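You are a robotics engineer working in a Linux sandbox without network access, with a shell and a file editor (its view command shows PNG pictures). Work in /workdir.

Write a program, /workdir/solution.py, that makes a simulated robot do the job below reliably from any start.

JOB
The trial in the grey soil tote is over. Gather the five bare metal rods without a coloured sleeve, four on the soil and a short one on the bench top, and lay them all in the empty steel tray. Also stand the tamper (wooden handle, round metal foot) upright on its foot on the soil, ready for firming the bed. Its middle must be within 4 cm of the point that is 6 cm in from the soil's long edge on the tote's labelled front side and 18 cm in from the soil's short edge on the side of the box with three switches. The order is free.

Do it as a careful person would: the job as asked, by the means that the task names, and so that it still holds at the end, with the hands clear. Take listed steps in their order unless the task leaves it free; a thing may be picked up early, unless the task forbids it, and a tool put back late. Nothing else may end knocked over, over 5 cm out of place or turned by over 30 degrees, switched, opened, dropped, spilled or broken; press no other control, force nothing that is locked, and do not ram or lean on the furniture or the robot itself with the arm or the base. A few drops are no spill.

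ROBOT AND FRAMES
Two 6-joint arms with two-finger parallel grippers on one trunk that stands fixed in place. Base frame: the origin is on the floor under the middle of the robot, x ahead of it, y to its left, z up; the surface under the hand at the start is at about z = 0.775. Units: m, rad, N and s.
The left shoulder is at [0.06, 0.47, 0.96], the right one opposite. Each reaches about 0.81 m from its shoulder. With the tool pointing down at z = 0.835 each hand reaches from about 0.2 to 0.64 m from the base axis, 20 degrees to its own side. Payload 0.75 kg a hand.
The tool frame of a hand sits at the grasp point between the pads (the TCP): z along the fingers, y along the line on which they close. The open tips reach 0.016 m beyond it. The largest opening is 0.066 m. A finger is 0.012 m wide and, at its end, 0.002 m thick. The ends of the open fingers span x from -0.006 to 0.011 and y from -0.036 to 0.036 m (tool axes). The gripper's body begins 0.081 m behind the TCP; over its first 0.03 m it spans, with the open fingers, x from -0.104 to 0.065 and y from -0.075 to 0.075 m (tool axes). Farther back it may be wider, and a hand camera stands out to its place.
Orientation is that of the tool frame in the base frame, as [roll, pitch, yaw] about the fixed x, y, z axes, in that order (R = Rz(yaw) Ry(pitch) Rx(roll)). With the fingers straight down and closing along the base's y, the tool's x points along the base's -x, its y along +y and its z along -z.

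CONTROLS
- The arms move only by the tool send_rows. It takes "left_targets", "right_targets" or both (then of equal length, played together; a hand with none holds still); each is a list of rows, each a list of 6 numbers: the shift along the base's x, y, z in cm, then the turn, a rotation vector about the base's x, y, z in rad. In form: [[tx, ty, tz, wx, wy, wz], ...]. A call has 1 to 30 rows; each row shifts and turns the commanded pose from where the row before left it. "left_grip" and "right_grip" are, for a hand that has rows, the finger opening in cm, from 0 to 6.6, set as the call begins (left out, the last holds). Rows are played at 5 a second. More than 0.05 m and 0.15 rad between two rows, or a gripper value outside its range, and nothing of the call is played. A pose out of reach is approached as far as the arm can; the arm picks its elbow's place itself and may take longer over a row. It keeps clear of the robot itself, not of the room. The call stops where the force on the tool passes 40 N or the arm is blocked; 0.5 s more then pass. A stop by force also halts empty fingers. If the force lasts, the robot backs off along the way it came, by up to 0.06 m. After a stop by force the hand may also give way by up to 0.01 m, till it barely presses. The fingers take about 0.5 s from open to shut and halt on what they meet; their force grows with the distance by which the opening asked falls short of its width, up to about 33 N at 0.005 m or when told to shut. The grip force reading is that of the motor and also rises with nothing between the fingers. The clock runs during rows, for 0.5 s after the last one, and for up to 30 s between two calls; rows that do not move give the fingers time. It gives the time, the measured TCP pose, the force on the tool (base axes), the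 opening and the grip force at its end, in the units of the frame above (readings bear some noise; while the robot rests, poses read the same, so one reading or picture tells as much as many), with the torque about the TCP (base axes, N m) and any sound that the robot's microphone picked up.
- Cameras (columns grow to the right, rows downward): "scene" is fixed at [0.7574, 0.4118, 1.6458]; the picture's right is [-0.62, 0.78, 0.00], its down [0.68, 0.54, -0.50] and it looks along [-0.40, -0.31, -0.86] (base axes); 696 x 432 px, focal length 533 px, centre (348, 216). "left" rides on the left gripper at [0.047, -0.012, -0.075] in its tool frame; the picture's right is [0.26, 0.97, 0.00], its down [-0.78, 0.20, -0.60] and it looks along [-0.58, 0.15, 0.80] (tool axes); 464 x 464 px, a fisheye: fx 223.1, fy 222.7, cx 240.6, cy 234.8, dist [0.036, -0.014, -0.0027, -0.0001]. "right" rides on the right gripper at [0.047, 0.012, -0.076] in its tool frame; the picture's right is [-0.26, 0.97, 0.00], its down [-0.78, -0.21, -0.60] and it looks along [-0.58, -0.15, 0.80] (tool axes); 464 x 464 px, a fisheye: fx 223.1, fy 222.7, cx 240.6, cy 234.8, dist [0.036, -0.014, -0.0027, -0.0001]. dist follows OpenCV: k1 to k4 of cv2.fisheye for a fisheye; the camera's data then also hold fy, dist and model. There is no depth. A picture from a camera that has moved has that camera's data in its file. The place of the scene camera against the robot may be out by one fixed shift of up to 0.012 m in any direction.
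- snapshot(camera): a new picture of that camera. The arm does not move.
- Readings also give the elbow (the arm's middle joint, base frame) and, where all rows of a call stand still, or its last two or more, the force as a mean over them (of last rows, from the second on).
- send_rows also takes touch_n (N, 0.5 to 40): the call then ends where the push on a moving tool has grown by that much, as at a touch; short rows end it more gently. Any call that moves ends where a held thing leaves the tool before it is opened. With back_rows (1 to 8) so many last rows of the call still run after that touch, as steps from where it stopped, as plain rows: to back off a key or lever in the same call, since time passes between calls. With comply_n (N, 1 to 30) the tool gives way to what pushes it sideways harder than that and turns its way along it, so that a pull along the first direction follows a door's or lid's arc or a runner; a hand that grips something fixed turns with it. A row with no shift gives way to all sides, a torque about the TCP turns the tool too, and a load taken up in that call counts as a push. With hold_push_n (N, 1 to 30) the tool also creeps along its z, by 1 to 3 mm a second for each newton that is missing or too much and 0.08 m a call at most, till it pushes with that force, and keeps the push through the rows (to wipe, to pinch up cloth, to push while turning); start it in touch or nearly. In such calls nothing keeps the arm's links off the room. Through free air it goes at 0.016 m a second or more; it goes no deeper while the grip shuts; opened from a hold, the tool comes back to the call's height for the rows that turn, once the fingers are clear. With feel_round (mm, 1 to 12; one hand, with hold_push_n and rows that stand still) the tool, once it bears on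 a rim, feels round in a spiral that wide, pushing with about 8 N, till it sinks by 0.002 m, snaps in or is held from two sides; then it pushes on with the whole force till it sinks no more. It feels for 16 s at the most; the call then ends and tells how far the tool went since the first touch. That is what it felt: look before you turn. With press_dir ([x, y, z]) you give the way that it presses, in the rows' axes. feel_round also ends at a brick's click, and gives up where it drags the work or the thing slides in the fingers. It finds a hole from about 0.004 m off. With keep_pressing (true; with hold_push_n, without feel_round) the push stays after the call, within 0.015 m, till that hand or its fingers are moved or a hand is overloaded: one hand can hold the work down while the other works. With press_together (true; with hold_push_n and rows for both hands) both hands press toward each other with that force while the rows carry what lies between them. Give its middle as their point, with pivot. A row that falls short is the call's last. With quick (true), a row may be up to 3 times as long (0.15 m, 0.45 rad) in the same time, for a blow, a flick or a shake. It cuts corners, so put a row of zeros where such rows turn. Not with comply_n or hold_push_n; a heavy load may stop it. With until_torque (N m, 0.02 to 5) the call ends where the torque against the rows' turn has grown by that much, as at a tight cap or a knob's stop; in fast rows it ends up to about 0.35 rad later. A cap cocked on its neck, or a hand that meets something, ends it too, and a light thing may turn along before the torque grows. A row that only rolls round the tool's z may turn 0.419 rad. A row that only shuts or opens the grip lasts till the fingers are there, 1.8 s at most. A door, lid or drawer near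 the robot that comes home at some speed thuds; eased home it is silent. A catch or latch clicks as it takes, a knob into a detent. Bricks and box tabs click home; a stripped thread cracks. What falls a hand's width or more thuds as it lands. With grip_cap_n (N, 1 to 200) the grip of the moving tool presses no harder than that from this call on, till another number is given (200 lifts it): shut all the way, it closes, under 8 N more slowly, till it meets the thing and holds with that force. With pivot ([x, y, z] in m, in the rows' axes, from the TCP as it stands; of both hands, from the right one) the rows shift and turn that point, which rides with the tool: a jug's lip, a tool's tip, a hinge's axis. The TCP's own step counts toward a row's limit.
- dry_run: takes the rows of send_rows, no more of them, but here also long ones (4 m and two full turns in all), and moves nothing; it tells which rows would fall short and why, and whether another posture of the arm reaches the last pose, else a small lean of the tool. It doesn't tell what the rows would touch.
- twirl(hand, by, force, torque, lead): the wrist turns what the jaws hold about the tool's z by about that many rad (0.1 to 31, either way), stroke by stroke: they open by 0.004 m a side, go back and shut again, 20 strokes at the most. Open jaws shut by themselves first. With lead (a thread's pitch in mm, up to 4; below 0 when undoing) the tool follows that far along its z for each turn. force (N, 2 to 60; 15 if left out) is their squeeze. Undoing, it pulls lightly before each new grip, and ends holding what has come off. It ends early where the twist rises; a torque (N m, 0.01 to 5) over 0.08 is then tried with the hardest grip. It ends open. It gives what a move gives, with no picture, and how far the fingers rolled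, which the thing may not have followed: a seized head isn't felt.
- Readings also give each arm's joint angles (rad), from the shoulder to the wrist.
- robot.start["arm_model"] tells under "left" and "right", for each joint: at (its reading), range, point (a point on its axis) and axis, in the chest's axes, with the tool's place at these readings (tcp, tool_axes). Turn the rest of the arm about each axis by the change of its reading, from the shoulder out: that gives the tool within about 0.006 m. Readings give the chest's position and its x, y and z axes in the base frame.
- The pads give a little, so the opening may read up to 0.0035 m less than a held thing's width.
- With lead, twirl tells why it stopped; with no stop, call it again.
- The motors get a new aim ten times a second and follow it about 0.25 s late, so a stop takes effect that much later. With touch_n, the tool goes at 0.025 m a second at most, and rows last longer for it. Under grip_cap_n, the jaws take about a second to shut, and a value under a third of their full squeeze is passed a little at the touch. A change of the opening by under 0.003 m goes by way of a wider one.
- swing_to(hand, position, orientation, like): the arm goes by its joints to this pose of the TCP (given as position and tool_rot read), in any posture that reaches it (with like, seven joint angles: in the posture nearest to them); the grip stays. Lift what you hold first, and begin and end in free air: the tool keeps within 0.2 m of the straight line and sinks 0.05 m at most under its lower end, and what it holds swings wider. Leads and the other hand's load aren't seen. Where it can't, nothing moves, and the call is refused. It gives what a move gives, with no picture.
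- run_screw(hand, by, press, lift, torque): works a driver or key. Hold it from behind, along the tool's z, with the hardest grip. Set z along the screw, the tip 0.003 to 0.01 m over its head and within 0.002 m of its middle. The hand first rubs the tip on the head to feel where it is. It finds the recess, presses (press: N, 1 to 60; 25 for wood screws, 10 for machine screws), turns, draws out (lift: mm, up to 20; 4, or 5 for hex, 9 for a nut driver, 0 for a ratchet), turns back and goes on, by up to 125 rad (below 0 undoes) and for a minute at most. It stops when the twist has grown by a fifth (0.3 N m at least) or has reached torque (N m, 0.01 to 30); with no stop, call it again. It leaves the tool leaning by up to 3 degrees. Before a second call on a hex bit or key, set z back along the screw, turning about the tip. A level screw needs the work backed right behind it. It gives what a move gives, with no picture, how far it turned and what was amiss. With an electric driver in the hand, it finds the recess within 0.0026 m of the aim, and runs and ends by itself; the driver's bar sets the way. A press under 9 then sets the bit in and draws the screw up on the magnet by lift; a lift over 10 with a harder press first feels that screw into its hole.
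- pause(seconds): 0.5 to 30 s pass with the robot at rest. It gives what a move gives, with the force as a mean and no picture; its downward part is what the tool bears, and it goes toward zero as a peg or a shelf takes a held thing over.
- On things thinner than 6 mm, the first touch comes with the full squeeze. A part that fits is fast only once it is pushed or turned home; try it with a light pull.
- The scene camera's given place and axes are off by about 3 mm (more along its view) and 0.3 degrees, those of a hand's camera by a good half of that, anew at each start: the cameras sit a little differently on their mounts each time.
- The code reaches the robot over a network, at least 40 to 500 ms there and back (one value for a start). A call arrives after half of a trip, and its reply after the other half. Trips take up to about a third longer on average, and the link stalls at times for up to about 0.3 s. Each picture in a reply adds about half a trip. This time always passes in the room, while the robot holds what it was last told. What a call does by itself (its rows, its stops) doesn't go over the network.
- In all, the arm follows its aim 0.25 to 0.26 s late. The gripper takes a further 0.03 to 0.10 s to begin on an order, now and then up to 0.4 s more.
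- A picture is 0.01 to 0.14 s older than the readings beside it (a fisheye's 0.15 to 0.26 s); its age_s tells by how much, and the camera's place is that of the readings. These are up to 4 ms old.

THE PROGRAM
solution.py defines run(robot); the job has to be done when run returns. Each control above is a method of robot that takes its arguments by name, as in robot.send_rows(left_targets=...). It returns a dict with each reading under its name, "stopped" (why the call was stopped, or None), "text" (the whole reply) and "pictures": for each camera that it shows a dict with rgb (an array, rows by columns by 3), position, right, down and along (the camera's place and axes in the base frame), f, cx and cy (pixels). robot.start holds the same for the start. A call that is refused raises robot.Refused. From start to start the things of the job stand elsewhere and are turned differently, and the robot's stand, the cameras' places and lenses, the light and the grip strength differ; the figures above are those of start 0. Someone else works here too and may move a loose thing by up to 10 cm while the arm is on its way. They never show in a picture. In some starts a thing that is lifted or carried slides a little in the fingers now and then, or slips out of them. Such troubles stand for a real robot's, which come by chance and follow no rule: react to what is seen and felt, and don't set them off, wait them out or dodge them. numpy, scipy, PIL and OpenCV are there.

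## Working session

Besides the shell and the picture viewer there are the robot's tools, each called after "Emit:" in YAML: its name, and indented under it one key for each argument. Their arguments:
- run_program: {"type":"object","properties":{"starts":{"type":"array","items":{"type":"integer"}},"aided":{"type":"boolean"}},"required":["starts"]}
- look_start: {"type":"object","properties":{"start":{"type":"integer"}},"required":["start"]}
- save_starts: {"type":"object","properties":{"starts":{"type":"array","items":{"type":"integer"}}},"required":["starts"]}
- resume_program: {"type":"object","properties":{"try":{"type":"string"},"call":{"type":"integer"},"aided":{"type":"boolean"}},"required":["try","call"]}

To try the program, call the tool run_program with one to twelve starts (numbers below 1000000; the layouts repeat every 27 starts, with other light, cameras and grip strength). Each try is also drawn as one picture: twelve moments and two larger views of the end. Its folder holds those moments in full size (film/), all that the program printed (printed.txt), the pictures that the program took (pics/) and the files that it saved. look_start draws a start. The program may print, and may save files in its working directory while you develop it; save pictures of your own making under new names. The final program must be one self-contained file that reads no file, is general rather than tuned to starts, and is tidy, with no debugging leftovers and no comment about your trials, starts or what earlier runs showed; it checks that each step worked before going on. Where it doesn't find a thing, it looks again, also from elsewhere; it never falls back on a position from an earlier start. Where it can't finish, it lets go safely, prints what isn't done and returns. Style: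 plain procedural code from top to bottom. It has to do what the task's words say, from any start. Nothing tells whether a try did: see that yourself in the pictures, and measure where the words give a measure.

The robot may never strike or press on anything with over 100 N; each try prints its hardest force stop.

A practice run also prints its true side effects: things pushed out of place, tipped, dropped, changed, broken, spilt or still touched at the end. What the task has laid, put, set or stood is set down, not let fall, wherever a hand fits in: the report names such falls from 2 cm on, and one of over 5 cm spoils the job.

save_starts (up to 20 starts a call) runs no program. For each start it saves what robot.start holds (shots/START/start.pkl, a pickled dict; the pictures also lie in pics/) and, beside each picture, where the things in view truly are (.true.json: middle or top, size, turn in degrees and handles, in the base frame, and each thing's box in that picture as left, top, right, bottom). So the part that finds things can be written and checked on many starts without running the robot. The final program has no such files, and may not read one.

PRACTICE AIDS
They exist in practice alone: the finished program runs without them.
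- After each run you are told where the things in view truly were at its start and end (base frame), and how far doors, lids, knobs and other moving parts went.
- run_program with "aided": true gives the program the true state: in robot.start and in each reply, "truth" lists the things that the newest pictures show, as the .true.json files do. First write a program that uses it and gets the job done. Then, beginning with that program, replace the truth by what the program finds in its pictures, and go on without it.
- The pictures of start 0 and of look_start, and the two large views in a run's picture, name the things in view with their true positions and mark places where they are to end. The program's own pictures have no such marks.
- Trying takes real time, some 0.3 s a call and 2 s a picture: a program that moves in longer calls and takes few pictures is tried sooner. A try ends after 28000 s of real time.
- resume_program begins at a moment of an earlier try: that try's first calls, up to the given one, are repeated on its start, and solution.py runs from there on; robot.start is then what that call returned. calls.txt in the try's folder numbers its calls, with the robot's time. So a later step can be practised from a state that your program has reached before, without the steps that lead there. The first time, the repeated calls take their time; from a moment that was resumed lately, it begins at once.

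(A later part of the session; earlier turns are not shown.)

```bash
cd /workdir && ls -la . src runs && wc -l src/*.py && cat build.sh && cat src/a_head.py src/b_geom.py
```

```text
.:
total 184
drwxr-xr-x  8 agent agent  4096 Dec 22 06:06 .
drwxr-xr-x 22 root  root   4096 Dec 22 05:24 ..
-rwxr-xr-x  1 agent agent    61 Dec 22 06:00 build.sh
-rw-r--r--  1 agent agent   845 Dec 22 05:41 geo.py
-rw-r--r--  1 agent agent   649 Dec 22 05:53 kin.py
-rw-r--r--  1 agent agent  9630 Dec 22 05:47 mech1.py
-rw-r--r--  1 agent agent   711 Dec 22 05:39 montage.py
-rw-r--r--  1 agent agent  1574 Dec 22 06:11 o1
-rw-r--r--  1 agent agent  1454 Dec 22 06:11 o2
drwxr-xr-x  2 agent agent  4096 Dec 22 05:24 pics
-rw-r--r--  1 agent agent  4014 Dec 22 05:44 reg0.py
drwxr-xr-x  5 agent agent  4096 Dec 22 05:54 runs
drwxr-xr-x 42 agent agent  4096 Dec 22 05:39 shots
-rw-r--r--  1 agent agent 43020 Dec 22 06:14 sol.py
-rw-r--r--  1 agent agent 43020 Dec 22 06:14 solution.py
drwxr-xr-x  2 agent agent  4096 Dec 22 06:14 src
drwxr-xr-x  3 agent agent  4096 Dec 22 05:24 start0
-rw-r--r--  1 agent agent  1296 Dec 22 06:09 t_scene.py
-rw-r--r--  1 agent agent   846 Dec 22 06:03 t_shape.py
-rw-r--r--  1 agent agent  1240 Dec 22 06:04 t_shape2.py
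-rw-r--r--  1 agent agent   482 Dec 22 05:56 tau.py
-rw-r--r--  1 agent agent   319 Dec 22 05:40 tr.py
-rw-r--r--  1 agent agent   640 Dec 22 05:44 truecam.py
drwxr-xr-x  2 agent agent  4096 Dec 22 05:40 v

runs:
total 20
drwxr-xr-x 5 agent agent 4096 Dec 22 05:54 .
drwxr-xr-x 8 agent agent 4096 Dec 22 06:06 ..
drwxr-xr-x 4 agent agent 4096 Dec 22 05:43 003_start0
drwxr-xr-x 4 agent agent 4096 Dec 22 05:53 004_start2
drwxr-xr-x 4 agent agent 4096 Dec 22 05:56 005_start2

src:
total 72
drwxr-xr-x 2 agent agent 4096 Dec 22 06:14 .
drwxr-xr-x 8 agent agent 4096 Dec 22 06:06 ..
-rw-r--r-- 1 agent agent 1756 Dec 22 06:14 a_head.py
-rw-r--r-- 1 agent agent 7147 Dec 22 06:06 b_geom.py
-rw-r--r-- 1 agent agent 4541 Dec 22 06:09 c_find.py
-rw-r--r-- 1 agent agent 7516 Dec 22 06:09 d_rods.py
-rw-r--r-- 1 agent agent 4304 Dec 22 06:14 e_register.py
-rw-r--r-- 1 agent agent 5424 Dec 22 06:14 f_arm.py
-rw-r--r-- 1 agent agent 7060 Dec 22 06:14 g_plan.py
-rw-r--r-- 1 agent agent 4173 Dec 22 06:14 h_job.py
-rw-r--r-- 1 agent agent 1099 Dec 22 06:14 x_dev.py
   36 src/a_head.py
  147 src/b_geom.py
   88 src/c_find.py
  127 src/d_rods.py
   71 src/e_register.py
  118 src/f_arm.py
  132 src/g_plan.py
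   71 src/h_job.py
   10 src/x_dev.py
  800 total
#!/bin/bash
cd /workdir && cat src/[a-z]_*.py > ${1:-sol.py}
"""Gather the bare rods into the steel tray and stand the tamper on the soil."""
import cv2
import numpy as np
from scipy.optimize import least_squares
from scipy.spatial.transform import Rotation

# Sizes of the things (m).  A rounded rectangle is (half length, half width, corner radius).
BENCH = 0.775
SOIL = BENCH + 0.073
SOIL_GRAIN = SOIL - 0.004            # the height at which the soil's texture shows
RIM = BENCH + 0.122
TOTE_RIM = (0.200, 0.300, 0.045)     # the tote's x runs from its labelled front to its back
TOTE_BASE = (0.193, 0.294, 0.045)
TOTE_MOUTH = (0.192, 0.270, 0.030)
TOTE_BED = (0.191, 0.263, 0.030)
SOIL_EDGES = (0.195, 0.295)
TRAY_FLOOR = BENCH + 0.003
TRAY_TOP = BENCH + 0.025
TRAY_RIM = (0.150, 0.100, 0.020)
TRAY_BASE = (0.146, 0.096, 0.018)
ROD_COUNT = 5
ROD_AXIS = 0.010                     # a lying rod's axis above what it lies on
SHAFT = 0.0085
FOOT_RADIUS, FOOT_HEIGHT = 0.035, 0.012
HANDLE_RADIUS, HANDLE_FROM, TAMPER_HEIGHT = 0.015, 0.048, 0.135
UP = np.array([0.0, 0.0, 1.0])

# The robot.  A pose is (x, y, z, yaw, roll, pitch) of the TCP: with all angles zero the fingers point down and close
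# along y; pitch tips them toward the heading yaw and roll leans them about that heading.
SHOULDER = {'left': np.array([0.06, 0.47, 0.96]), 'right': np.array([0.06, -0.47, 0.96])}
UPPER_ARM, FOREARM, HAND_LENGTH = 0.306, 0.300, 0.200
EASY_REACH, FULL_REACH = 0.570, 0.598       # shoulder to wrist
PARKED = {'left': np.array([0.27, 0.58, 1.08, 0, 0, 0]), 'right': np.array([0.27, -0.55, 1.08, 0, 0, 0])}
WIDE_OPEN = 0.066
PAD = np.array([0.005, 0.0, 0.007])         # where a rod's axis lies between the pads, in tool axes
OVER_RIM = RIM + 0.065                      # height of the TCP on its way across the tote's wall


# ---------------------------------------------------------------- geometry

def heading(yaw):
    return np.stack([np.cos(yaw), np.sin(yaw)], -1)


def across(yaw):
    return np.stack([-np.sin(yaw), np.cos(yaw)], -1)


def wrap(angle, period=2 * np.pi):
    return (angle + period / 2) % period - period / 2


def to_local(points, place):
    """Coordinates of points in the frame of a place (x, y, yaw)."""
    offset = points[..., :2] - place[:2]
    return np.stack([offset @ heading(place[2]), offset @ across(place[2])], -1)


def to_world(local, place):
    return place[:2] + local[..., :1] * heading(place[2]) + local[..., 1:2] * across(place[2])


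def outside(points, place, shape):
    """Signed distance from points to a rounded rectangle, negative inside it."""
    over = np.abs(to_local(points, place)) - np.array(shape[:2]) + shape[2]
    return np.linalg.norm(np.maximum(over, 0), axis=-1) + np.minimum(over.max(-1), 0) - shape[2]


def outline(shape, per_side):
    """Points and outward normals round a rounded rectangle."""
    core = np.array(shape[:2]) - shape[2]
    corners = core * np.array([[1, -1], [1, 1], [-1, 1], [-1, -1], [1, -1]])
    points, angles = [], []
    for side in range(4):
        count = per_side[side % 2]
        share = (np.arange(count)[:, None] + 0.5) / max(count, 1)
        points += list(corners[side] + share * (corners[side + 1] - corners[side])) + [corners[side + 1]] * 4
        angles += [side * np.pi / 2] * count + list((side + np.arange(0.125, 1, 0.25)) * np.pi / 2)
    normals = heading(np.array(angles))
    return np.array(points) + shape[2] * normals, normals


def best_place(score, start, spans, steps, rounds):
    """Grid search for the highest score, narrowed round by round.  Gives the place and its score."""
    best, spans, steps = np.array(start, float), np.array(spans, float), np.array(steps, float)
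    for _ in range(rounds):
        axes = [mid + step * np.arange(-round(span / step), round(span / step) + 1)
                for mid, span, step in zip(best, spans, steps)]
        places = np.stack(np.meshgrid(*axes, indexing='ij'), -1).reshape(-1, len(best))
        scores = np.concatenate([score(places[k:k + 4000]) for k in range(0, len(places), 4000)])
        best = places[np.argmax(scores)]
        spans, steps = np.minimum(spans, 1.5 * steps), steps / 2
    return best, scores.max()


# ---------------------------------------------------------------- pictures

def project(picture, points):
    """Pixels at which a picture shows these points."""
    local = (points - picture['position']) @ picture['axes'].T
    radius = np.hypot(local[..., 0], local[..., 1]) + 1e-9
    if picture.get('model') == 'fisheye':
        angle = np.arctan2(radius, local[..., 2])
        scale = angle * np.polyval(np.r_[picture['dist'][::-1], 1], angle ** 2) / radius
    else:
        scale = 1 / np.maximum(local[..., 2], 1e-3)
    focal = np.array([picture['f'], picture.get('fy', picture['f'])])
    return (np.array([picture['cx'], picture['cy']]) + focal * local[..., :2] * scale[..., None]).astype(np.float32)


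def sample(image, pixels):
    flat = pixels.reshape(-1, 2).astype(np.float32)
    padded = np.pad(flat, ((0, -len(flat) % 1000), (0, 0))).reshape(-1, 1000, 2)
    values = cv2.remap(image, padded, None, cv2.INTER_LINEAR)
    return values.reshape((-1,) + image.shape[2:])[:len(flat)].reshape(pixels.shape[:-1] + image.shape[2:])


def colour_cast(picture):
    """The redness that grey things and brown things (bench, soil) have in this camera."""
    rgb = cv2.GaussianBlur(picture['rgb'].astype(np.float32), (0, 0), 0.8)
    lit = rgb[(rgb[..., 1] > 45) & (rgb[..., 1] < 220)]
    red = np.clip((lit[:, 0] - lit[:, 1]) / (lit[:, 0] + lit[:, 1] + 10), -0.12, 0.2)
    grey, brown = np.percentile(red, [5, 95])
    for _ in range(10):
        split = (grey + brown) / 2
        grey, brown = np.median(red[red < split]), np.median(red[red >= split])
    yellow = (lit[:, 1] - lit[:, 2]) / (lit[:, 1] + lit[:, 2] + 10)
    return grey, brown, np.median(yellow[red >= split])


def prepared(picture, cast):
    """A picture with its axes and its maps: brown, wood, lit (neither black nor off the picture) and log."""
    rgb = cv2.GaussianBlur(picture['rgb'].astype(np.float32), (0, 0), 0.7)
    red = (rgb[..., 0] - rgb[..., 1]) / (rgb[..., 0] + rgb[..., 1] + 10)
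    yellow = (rgb[..., 1] - rgb[..., 2]) / (rgb[..., 1] + rgb[..., 2] + 10)
    brown = np.clip((red - cast[0]) / (cast[1] - cast[0]), 0, 1)
    wood = np.clip((yellow - cast[2] - 0.07) / 0.07, 0, 1) * np.clip(2 * brown - 0.6, 0, 1)
    return dict(picture, position=np.array(picture['position'], float),
                axes=np.array([picture['right'], picture['down'], picture['along']], float),
                brown=brown.astype(np.float32), wood=wood.astype(np.float32),
                lit=(rgb.max(-1) > 8).astype(np.float32), log=np.log(picture['rgb'].astype(np.float32) + 12))


def behind_fingers(picture, points):
    """Which of these points a hand camera's own fingers hide."""
    eye, gap = picture['eye_in_hand'], picture['gap']
    sight = (points - picture['position']) @ picture['hand_axes']
    reach = (0.011 - eye[0]) / np.minimum(sight[..., 0], -1e-6)
    beside, depth = np.abs(eye[1] + reach * sight[..., 1]) - gap / 2, eye[2] + reach * sight[..., 2]
    outer = np.maximum(0.022 - 0.62 * beside, -0.018)
    return (depth < np.minimum(outer, 0.036 + 3 * beside)) & (beside > -0.018) | (depth < -0.07)


def top_view(picture, middle, half, z, step):
    """The picture as seen straight from above on the level plane at z."""
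    xs, ys = [mid + np.arange(-span, span + step / 2, step) for mid, span in zip(middle, half)]
    points = np.stack(np.meshgrid(xs, ys, [z], indexing='ij'), -1)[:, :, 0]
    pixels = project(picture, points)
    view = {name: sample(picture[name], pixels) for name in ('brown', 'wood', 'lit', 'log')}
    view['lit'] = view['lit'] > 0.99
    if 'hand_axes' in picture:
        sight = picture['position'] - points
        view['lit'] &= ~behind_fingers(picture, points) & (sight[..., 2] > 0.35 * np.linalg.norm(sight, axis=-1))
        view['lit'] &= np.linalg.norm(pixels - [picture['cx'], picture['cy']], axis=-1) < 1.05 * picture['f']
    return dict(view, points=points, origin=points[0, 0, :2], step=step, z=z, eye=picture['position'])


def at(view, image, points):
    return sample(image, ((points[..., :2] - view['origin']) / view['step'])[..., ::-1])


def slide(points, eye, z_from, z_to):
    """Where the lines of sight through points at one height pass another height."""
    return eye[:2] + (points[..., :2] - eye[:2]) * (eye[2] - z_to) / (eye[2] - z_from)


def clear_of_tote(view, tote):
    """For each point of a top view: by how much its line of sight misses the tote's walls."""
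    def distance(z, shape):
        return outside(slide(view['points'], view['eye'], view['z'], z), tote, shape)
    if view['z'] > SOIL - 0.02:
        return -np.maximum(distance(RIM, TOTE_MOUTH), distance(SOIL, TOTE_BED))
    return np.minimum.reduce([distance(z, TOTE_RIM) for z in np.linspace(max(view['z'], BENCH), RIM, 4)])
```

```bash
cd /workdir && cat src/c_find.py src/d_rods.py src/e_register.py
```

```text
# ---------------------------------------------------------------- finding things

def silhouette(view, places, rings, per_side, hole=False):
    """Outline in a top view of a body spanned by rings (shape, z), for many places at once."""
    forward, sideways = heading(places[:, 2])[:, None], across(places[:, 2])[:, None]
    edge = None
    for shape, z in rings:
        local, normals = outline(shape, per_side)
        normals = normals[:, :1] * forward + normals[:, 1:] * sideways
        points = slide(places[:, None, :2] + local[:, :1] * forward + local[:, 1:] * sideways,
                       view['eye'], z, view['z'])
        if edge is not None:
            farther = ((points - edge) * normals).sum(-1, keepdims=True) > 0
            points = np.where(farther != hole, points, edge)
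        edge = points
    return edge, normals


def rise(view, image, seen, points, normals, width):
    """Mean rise of an image across an outline, counted where both sides of it are seen."""
    signed = np.dstack([image, seen]).astype(np.float32)
    beyond, within = at(view, signed, points + width * normals), at(view, signed, points - width * normals)
    return ((beyond[..., 0] - within[..., 0]) * np.minimum(beyond[..., 1], within[..., 1]) ** 2).mean(-1)


def blurred(view, image, size):
    return cv2.GaussianBlur(image.astype(np.float32), (0, 0), size / view['step'])


def find_tote(picture):
    """Place (x, y, yaw) of the tote, a grey band between the brown bench and the brown soil."""
    view = top_view(picture, (0.7, 0.1), (0.5, 0.75), RIM, 0.002)
    place, spans, steps = (0.75, 0.1, 0.0), (0.2, 0.36, 0.6), (0.012, 0.018, 0.05)
    for width, rounds in ((0.008, 2), (0.003, 3)):
        brown = blurred(view, view['brown'], width / 2)

        def score(places):
            outer = silhouette(view, places, [(TOTE_RIM, RIM), (TOTE_BASE, BENCH)], (18, 10))
            inner = silhouette(view, places, [(TOTE_MOUTH, RIM), (TOTE_BED, SOIL)], (18, 10), hole=True)
            return rise(view, brown, view['lit'], *outer, width) - rise(view, brown, view['lit'], *inner, width)

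        place, quality = best_place(score, place, spans, steps, rounds)
        spans, steps = (0.012, 0.012, 0.04), (0.003, 0.003, 0.01)
    return place, quality


def find_bench_edge(picture, tote):
    """A place on the bench's front edge, with its x pointing across the bench."""
    front = to_world(np.array([-TOTE_RIM[0] - 0.35, 0.0]), tote)
    view = top_view(picture, front, (0.3, 0.7), BENCH, 0.003)
    brown, along = blurred(view, view['brown'], 0.003), np.linspace(-0.6, 0.6, 80)[:, None]

    def score(lines):
        normals = heading(lines[:, 1])[:, None]
        return rise(view, brown, view['lit'], front + lines[:, :1, None] * normals + along * across(lines[:, 1])[:, None],
                    normals, 0.008)

    (offset, yaw), _ = best_place(score, (0, tote[2]), (0.2, 0.1), (0.004, 0.01), 2)
    return np.r_[front + offset * heading(yaw), yaw]


def find_tray(picture, tote, near=None):
    """Place (x, y, yaw of the long side) of the tray: grey on brown, with a sharp rim."""
    front = to_world(np.array([-TOTE_RIM[0] - 0.2, 0.0]), tote)
    view = top_view(picture, front if near is None else near[:2], (0.38, 0.7) if near is None else (0.22, 0.22),
                    TRAY_TOP, 0.002 if near is None else 0.001)
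    seen = view['lit'] & (clear_of_tote(view, tote) > 0.002)
    light = view['log'].mean(-1)
    line = np.clip(4 * np.abs(blurred(view, light, 0.001) - blurred(view, light, 0.003)), 0, 0.5) * seen
    if near is None:
        place, spans, steps = (*front, 0.0), (0.16, 0.48, np.pi / 2), (0.01, 0.01, 0.08)
    else:
        place, spans, steps = near, (0.024, 0.024, 0.16), (0.004, 0.004, 0.04)
    for width, rounds in ((0.008, 2), (0.003, 4)):
        brown, rim = blurred(view, view['brown'], width / 2), blurred(view, line, width / 2)
        filled = blurred(view, view['brown'] * seen, 0.01)

        def score(places):
            edge, normals = silhouette(view, places, [(TRAY_RIM, TRAY_TOP), (TRAY_BASE, BENCH)], (10, 16))
            top = silhouette(view, places, [(TRAY_RIM, TRAY_TOP)], (10, 16))[0] - 0.002 * normals
            return (rise(view, brown, seen, edge, normals, width) + at(view, rim, top).mean(-1)
                    - 0.5 * at(view, filled, top[:, ::3] - 0.035 * normals[:, ::3]).mean(-1))

        place, quality = best_place(score, place, spans, steps, rounds)
        spans, steps = (0.012, 0.012, 0.08), (0.003, 0.003, 0.02)
    return place, quality


def disc(size, step):
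    count = int(size / step) | 1
    return cv2.getStructuringElement(cv2.MORPH_ELLIPSE, (count, count))


def bar_filter(view, yaw, offset, width):
    """Kernel that averages over a bar 0.07 m long, set sideways by offset."""
    ticks = np.arange(-round(0.04 / view['step']), round(0.04 / view['step']) + 1) * view['step']
    local = to_local(np.stack(np.meshgrid(ticks, ticks, indexing='ij'), -1), np.array([0, 0, yaw]))
    kernel = np.clip((width / 2 - np.abs(local[..., 1] - offset)) / view['step'] + 0.5, 0, 1)
    kernel *= np.abs(local[..., 0]) < 0.035
    return (kernel / kernel.sum()).astype(np.float32)


def measure_rod(view, metal, seen, place):
    """Trace the rod that passes through a place: middle, direction (head to tip), length.  None if it is no rod."""
    along, sideways = np.arange(-0.16, 0.1601, 0.002), np.arange(-0.024, 0.0241, 0.0005)
    local = np.stack(np.meshgrid(along, sideways, indexing='ij'), -1)
    centre, axis = len(along) // 2, len(sideways) // 2
    for _ in range(3):
        points = to_world(local, place)
        strip, known = at(view, metal, points), at(view, seen.astype(np.float32), points) > 0.9
        on_rod = np.convolve(strip[:, axis - 8:axis + 9].mean(1), np.ones(3) / 3, 'same') > 0.45
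        first, last = centre - np.argmin(on_rod[centre::-1]) + 1, centre + np.argmin(on_rod[centre:]) - 1
        if last - first < 20:
            return None
        rows = np.arange(first, last + 1)
        edges = []
        for half, sure in ((strip[rows, axis::-1], known[rows, axis::-1]), (strip[rows, axis:], known[rows, axis:])):
            index = np.argmax(half < 0.5, axis=1)
            found = (index > 6) & sure[np.arange(len(rows)), np.minimum(index + 2, axis)]
            edges.append(np.where(found, (index - 0.5) * 0.0005, np.nan))
        sight = np.r_[view['eye'][:2] - place[:2], view['eye'][2] - view['z']]
        stretch = np.hypot(1, sight[:2] @ across(place[2]) / sight[2])
        widths, middles = (edges[0] + edges[1]) / stretch, (edges[1] - edges[0]) / 2
        if np.isfinite(middles).sum() < 12:
            middles = np.where(np.isfinite(edges[0]), SHAFT * stretch - edges[0], edges[1] - SHAFT * stretch)
        good = np.isfinite(middles)
        if good.sum() < 12:
            return None
        line = least_squares(lambda k: k[0] + k[1] * along[rows][good] - middles[good], [0, 0],
                             loss='cauchy', f_scale=0.0007).x
        middle = (along[first] + along[last]) / 2
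        ends_seen = [known[max(first - 3, 0), axis], known[min(last + 3, len(along) - 1), axis]]
        place = np.r_[to_world(np.array([middle, line[0] + line[1] * middle]), place), place[2] + np.arctan(line[1])]
    width = np.nanmedian(widths) if np.isfinite(widths).any() else 2 * SHAFT
    bulk = [np.nan_to_num(widths[part], nan=width + 0.003).mean() for part in (slice(5, 17), slice(-17, -5))]
    if bulk[1] > bulk[0]:
        place[2] += np.pi
        ends_seen.reverse()
    return dict(place=place, length=along[last] - along[first], width=width, ends_seen=ends_seen)


def rod_distance(points, rod):
    """Level distance from points to a rod's axis."""
    local = np.abs(to_local(points, rod['place']))
    return np.hypot(np.maximum(local[..., 0] - rod['length'] / 2, 0), local[..., 1])


def find_rods(picture, world, ground, middle, half, step):
    """The bare rods that lie on the soil or on the bench: grey bars on brown."""
    view = top_view(picture, middle, half, ground + ROD_AXIS, step)
    seen = view['lit'] & (clear_of_tote(view, world['tote']) > 0.001)
    if ground == BENCH:
        seen &= to_local(slide(view['points'], view['eye'], view['z'], BENCH), world['edge'])[..., 0] > 0.004
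        for z in (BENCH, TRAY_TOP):
            seen &= outside(slide(view['points'], view['eye'], view['z'], z), world['tray'], TRAY_RIM) > 0.003
    if world['tamper'] is not None:
        for centre, radius in tamper_balls(world['tamper']):
            spot = slide(view['points'], view['eye'], view['z'], centre[2])
            seen &= np.linalg.norm(spot - centre[:2], axis=-1) > radius
    grey = ((view['brown'] < 0.5) & seen).astype(np.uint8)
    seen &= cv2.dilate(cv2.morphologyEx(grey, cv2.MORPH_OPEN, disc(0.065, step)), disc(0.008, step)) == 0
    metal = (np.clip(1.5 - 2 * view['brown'], 0, 1) * seen).astype(np.float32)
    yaws = np.arange(0, np.pi, np.pi / 30)
    ridges = np.array([cv2.filter2D(metal, -1, bar_filter(view, yaw, 0, 0.012) - bar_filter(view, yaw, 0.016, 0.005) / 2
                                    - bar_filter(view, yaw, -0.016, 0.005) / 2, borderType=cv2.BORDER_CONSTANT)
                       for yaw in yaws])
    strength, rods = ridges.max(0), []
    for _ in range(14):
        peak = np.unravel_index(np.argmax(strength), strength.shape)
        if strength[peak] < 0.42:
            break
        place = np.r_[view['points'][peak][:2], yaws[np.argmax(ridges[:, peak[0], peak[1]])]]
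        rod = measure_rod(view, metal, seen, place)
        if rod is not None:
            shortest = 0.085 if all(rod['ends_seen']) else 0.05
            fresh = all(rod_distance(rod['place'], other) > 0.01 for other in rods)
            if shortest < rod['length'] < 0.17 and 0.008 < rod['width'] < 0.028 and fresh:
                rods.append(dict(rod, ground=ground, strength=strength[peak]))
            strength[rod_distance(view['points'], rod) < 0.014] = 0
        strength[rod_distance(view['points'], dict(place=place, length=0.05)) < 0.012] = 0
    return rods


def tamper_balls(tamper):
    """The tamper as a chain of balls (centre, radius)."""
    foot, axis = tamper['foot'], tamper['axis']
    side = np.cross(axis, [1, 0, 0] if axis[2] > 0.7 else UP)
    side /= np.linalg.norm(side)
    ring = [np.cos(a) * side + np.sin(a) * np.cross(axis, side) for a in np.arange(0, 2 * np.pi, np.pi / 6)]
    balls = [(foot + 0.006 * axis + 0.027 * spoke, 0.011) for spoke in ring] + [(foot + 0.006 * axis, 0.02)]
    balls += [(foot + height * axis, 0.009) for height in np.arange(0.02, HANDLE_FROM, 0.01)]
    return balls + [(foot + height * axis, HANDLE_RADIUS + 0.001) for height in np.arange(HANDLE_FROM + 0.01, 0.126, 0.01)]


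def find_standing_tamper(picture, ground, middle, half):
    """A grey disc on the ground with a wooden handle over it.  Gives the tamper and how well it fits."""
    view = top_view(picture, middle, np.array(half) + 0.06, ground + FOOT_HEIGHT, 0.002)
    foot, handle = (FOOT_RADIUS,) * 3, np.linspace(HANDLE_FROM + 0.008, TAMPER_HEIGHT - 0.01, 7)
    brown, wood = blurred(view, view['brown'], 0.0015), cv2.GaussianBlur(picture['wood'], (0, 0), 1)

    def score(spots):
        places = np.c_[spots, np.zeros(len(spots))]
        edge = silhouette(view, places, [(foot, ground + FOOT_HEIGHT), (foot, ground)], (0, 0))
        sight = spots - view['eye'][:2]
        side = np.c_[across(np.arctan2(sight[:, 1], sight[:, 0])), np.zeros(len(spots))][:, None]
        axis = np.c_[spots, np.full(len(spots), ground)][:, None] + handle[:, None] * UP
        woods = [sample(wood, project(picture, axis + offset * side)).mean(-1) for offset in (-0.007, 0.007, -0.022, 0.022)]
        fit = (woods[0] + woods[1] - woods[2] - woods[3]) / 2
        disc_fit = rise(view, brown, view['lit'], *edge, 0.004)
        return (disc_fit + fit) / 2 + np.minimum(disc_fit, fit)

    spot, quality = best_place(score, middle, half, (0.004, 0.004), 4)
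    return dict(foot=np.r_[spot, ground], axis=UP, ground=ground), quality / 2


# ---------------------------------------------------------------- where the hand truly is

def grain(view, tote):
    """The fine texture of the brown ground in a top view (zero elsewhere), and where that ground is."""
    ground = (view['brown'] > 0.5) & view['lit'] & (clear_of_tote(view, tote) > 0.004)
    ground = cv2.morphologyEx(ground.astype(np.uint8), cv2.MORPH_CLOSE, np.ones((3, 3)))
    ground = cv2.erode(ground, np.ones((5, 5))).astype(np.float32)
    layers = np.dstack([view['log'].mean(-1), 2 * (view['log'][..., 1] - view['log'][..., 2])]) * ground[..., None]
    fine, coarse = [blurred(view, layers, size) / (blurred(view, ground, size)[..., None] + 1e-4)
                    for size in (0.0015, 0.008)]
    return np.clip(fine - coarse, -0.2, 0.2) * ground[..., None], ground


def shifted(picture, change):
    """The picture with its camera shifted by change[:3] and turned by change[3:]."""
    turn = Rotation.from_rotvec(change[3:]).as_matrix()
    return dict(picture, position=picture['position'] + change[:3], axes=picture['axes'] @ turn.T,
                hand_axes=turn @ picture['hand_axes'])


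def match_ground(picture, scene, tote, reach):
    """Patches of ground in both pictures: their directions in the hand camera, their places and their likeness."""
    sights, places, likeness = [], [], []
    size, slack = 20, int(reach / 0.001)
    for z in (BENCH, SOIL_GRAIN):
        half = min(0.3, 1.7 * (picture['position'][2] - z) + 0.03)
        view = top_view(picture, picture['position'][:2], (half, half), z, 0.001)
        mine, my_ground = grain(view, tote)
        theirs, their_ground = grain(top_view(scene, picture['position'][:2], (half, half), z, 0.001), tote)
        theirs = np.pad(theirs, ((slack, slack), (slack, slack), (0, 0)))
        for row in range(size, len(mine) - size, size):
            for column in range(size, len(mine) - size, size):
                patch = np.s_[row - size:row + size + 1, column - size:column + size + 1]
                if my_ground[patch].mean() < 0.45 or their_ground[patch].mean() < 0.35:
                    continue
                window = theirs[row - size:row + size + 1 + 2 * slack, column - size:column + size + 1 + 2 * slack]
                fits = cv2.matchTemplate(window, mine[patch], cv2.TM_CCORR_NORMED)
                i, j = np.unravel_index(np.argmax(fits), fits.shape)
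                if fits[i, j] < 0.3 or min(i, j) == 0 or max(i, j) == 2 * slack:
                    continue
                fraction = [(a - c) / (2 * (a - 2 * b + c) - 1e-9) for a, b, c in (fits[i - 1:i + 2, j], fits[i, j - 1:j + 2])]
                point = view['points'][row, column]
                sights.append(picture['axes'] @ (point - picture['position']))
                places.append(point + 0.001 * np.array([i - slack + fraction[0], j - slack + fraction[1], 0]))
                likeness.append(fits[i, j])
    return np.array(sights), np.array(places), np.array(likeness)


def register(picture, scene, tote, doubt):
    """Correct a hand camera's place by the ground's texture as the scene camera sees it.  None if too little matches."""
    change = np.zeros(6)
    for reach, scales in ((doubt, (0.015, 0.007, 0.003)), (0.007, (0.003, 0.002))):
        sights, places, likeness = match_ground(shifted(picture, change), scene, tote, reach)
        if len(places) < 10:
            return None

        def misses(trial):
            camera = shifted(picture, trial)
            rays = sights @ camera['axes']
            depth = (places[:, 2] - camera['position'][2]) / rays[:, 2]
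            return (camera['position'] + rays * depth[:, None] - places)[:, :2]

        for scale in np.repeat(scales, 3):
            weights = likeness / (1 + (np.linalg.norm(misses(change), axis=1) / scale) ** 2)
            change = least_squares(lambda trial: np.r_[(misses(trial) * weights[:, None]).ravel() / 0.002,
                                                       trial[:3] / (doubt / 4), trial[3:] / doubt], change).x
    agreeing = np.linalg.norm(misses(change), axis=1) < 0.003
    print('      reg', agreeing.sum(), len(agreeing), np.round(change[:3] * 1000, 1), np.round(np.degrees(change[3:]), 1))  # DEV
    return shifted(picture, change) if agreeing.sum() >= 10 and agreeing.mean() > 0.5 else None
```

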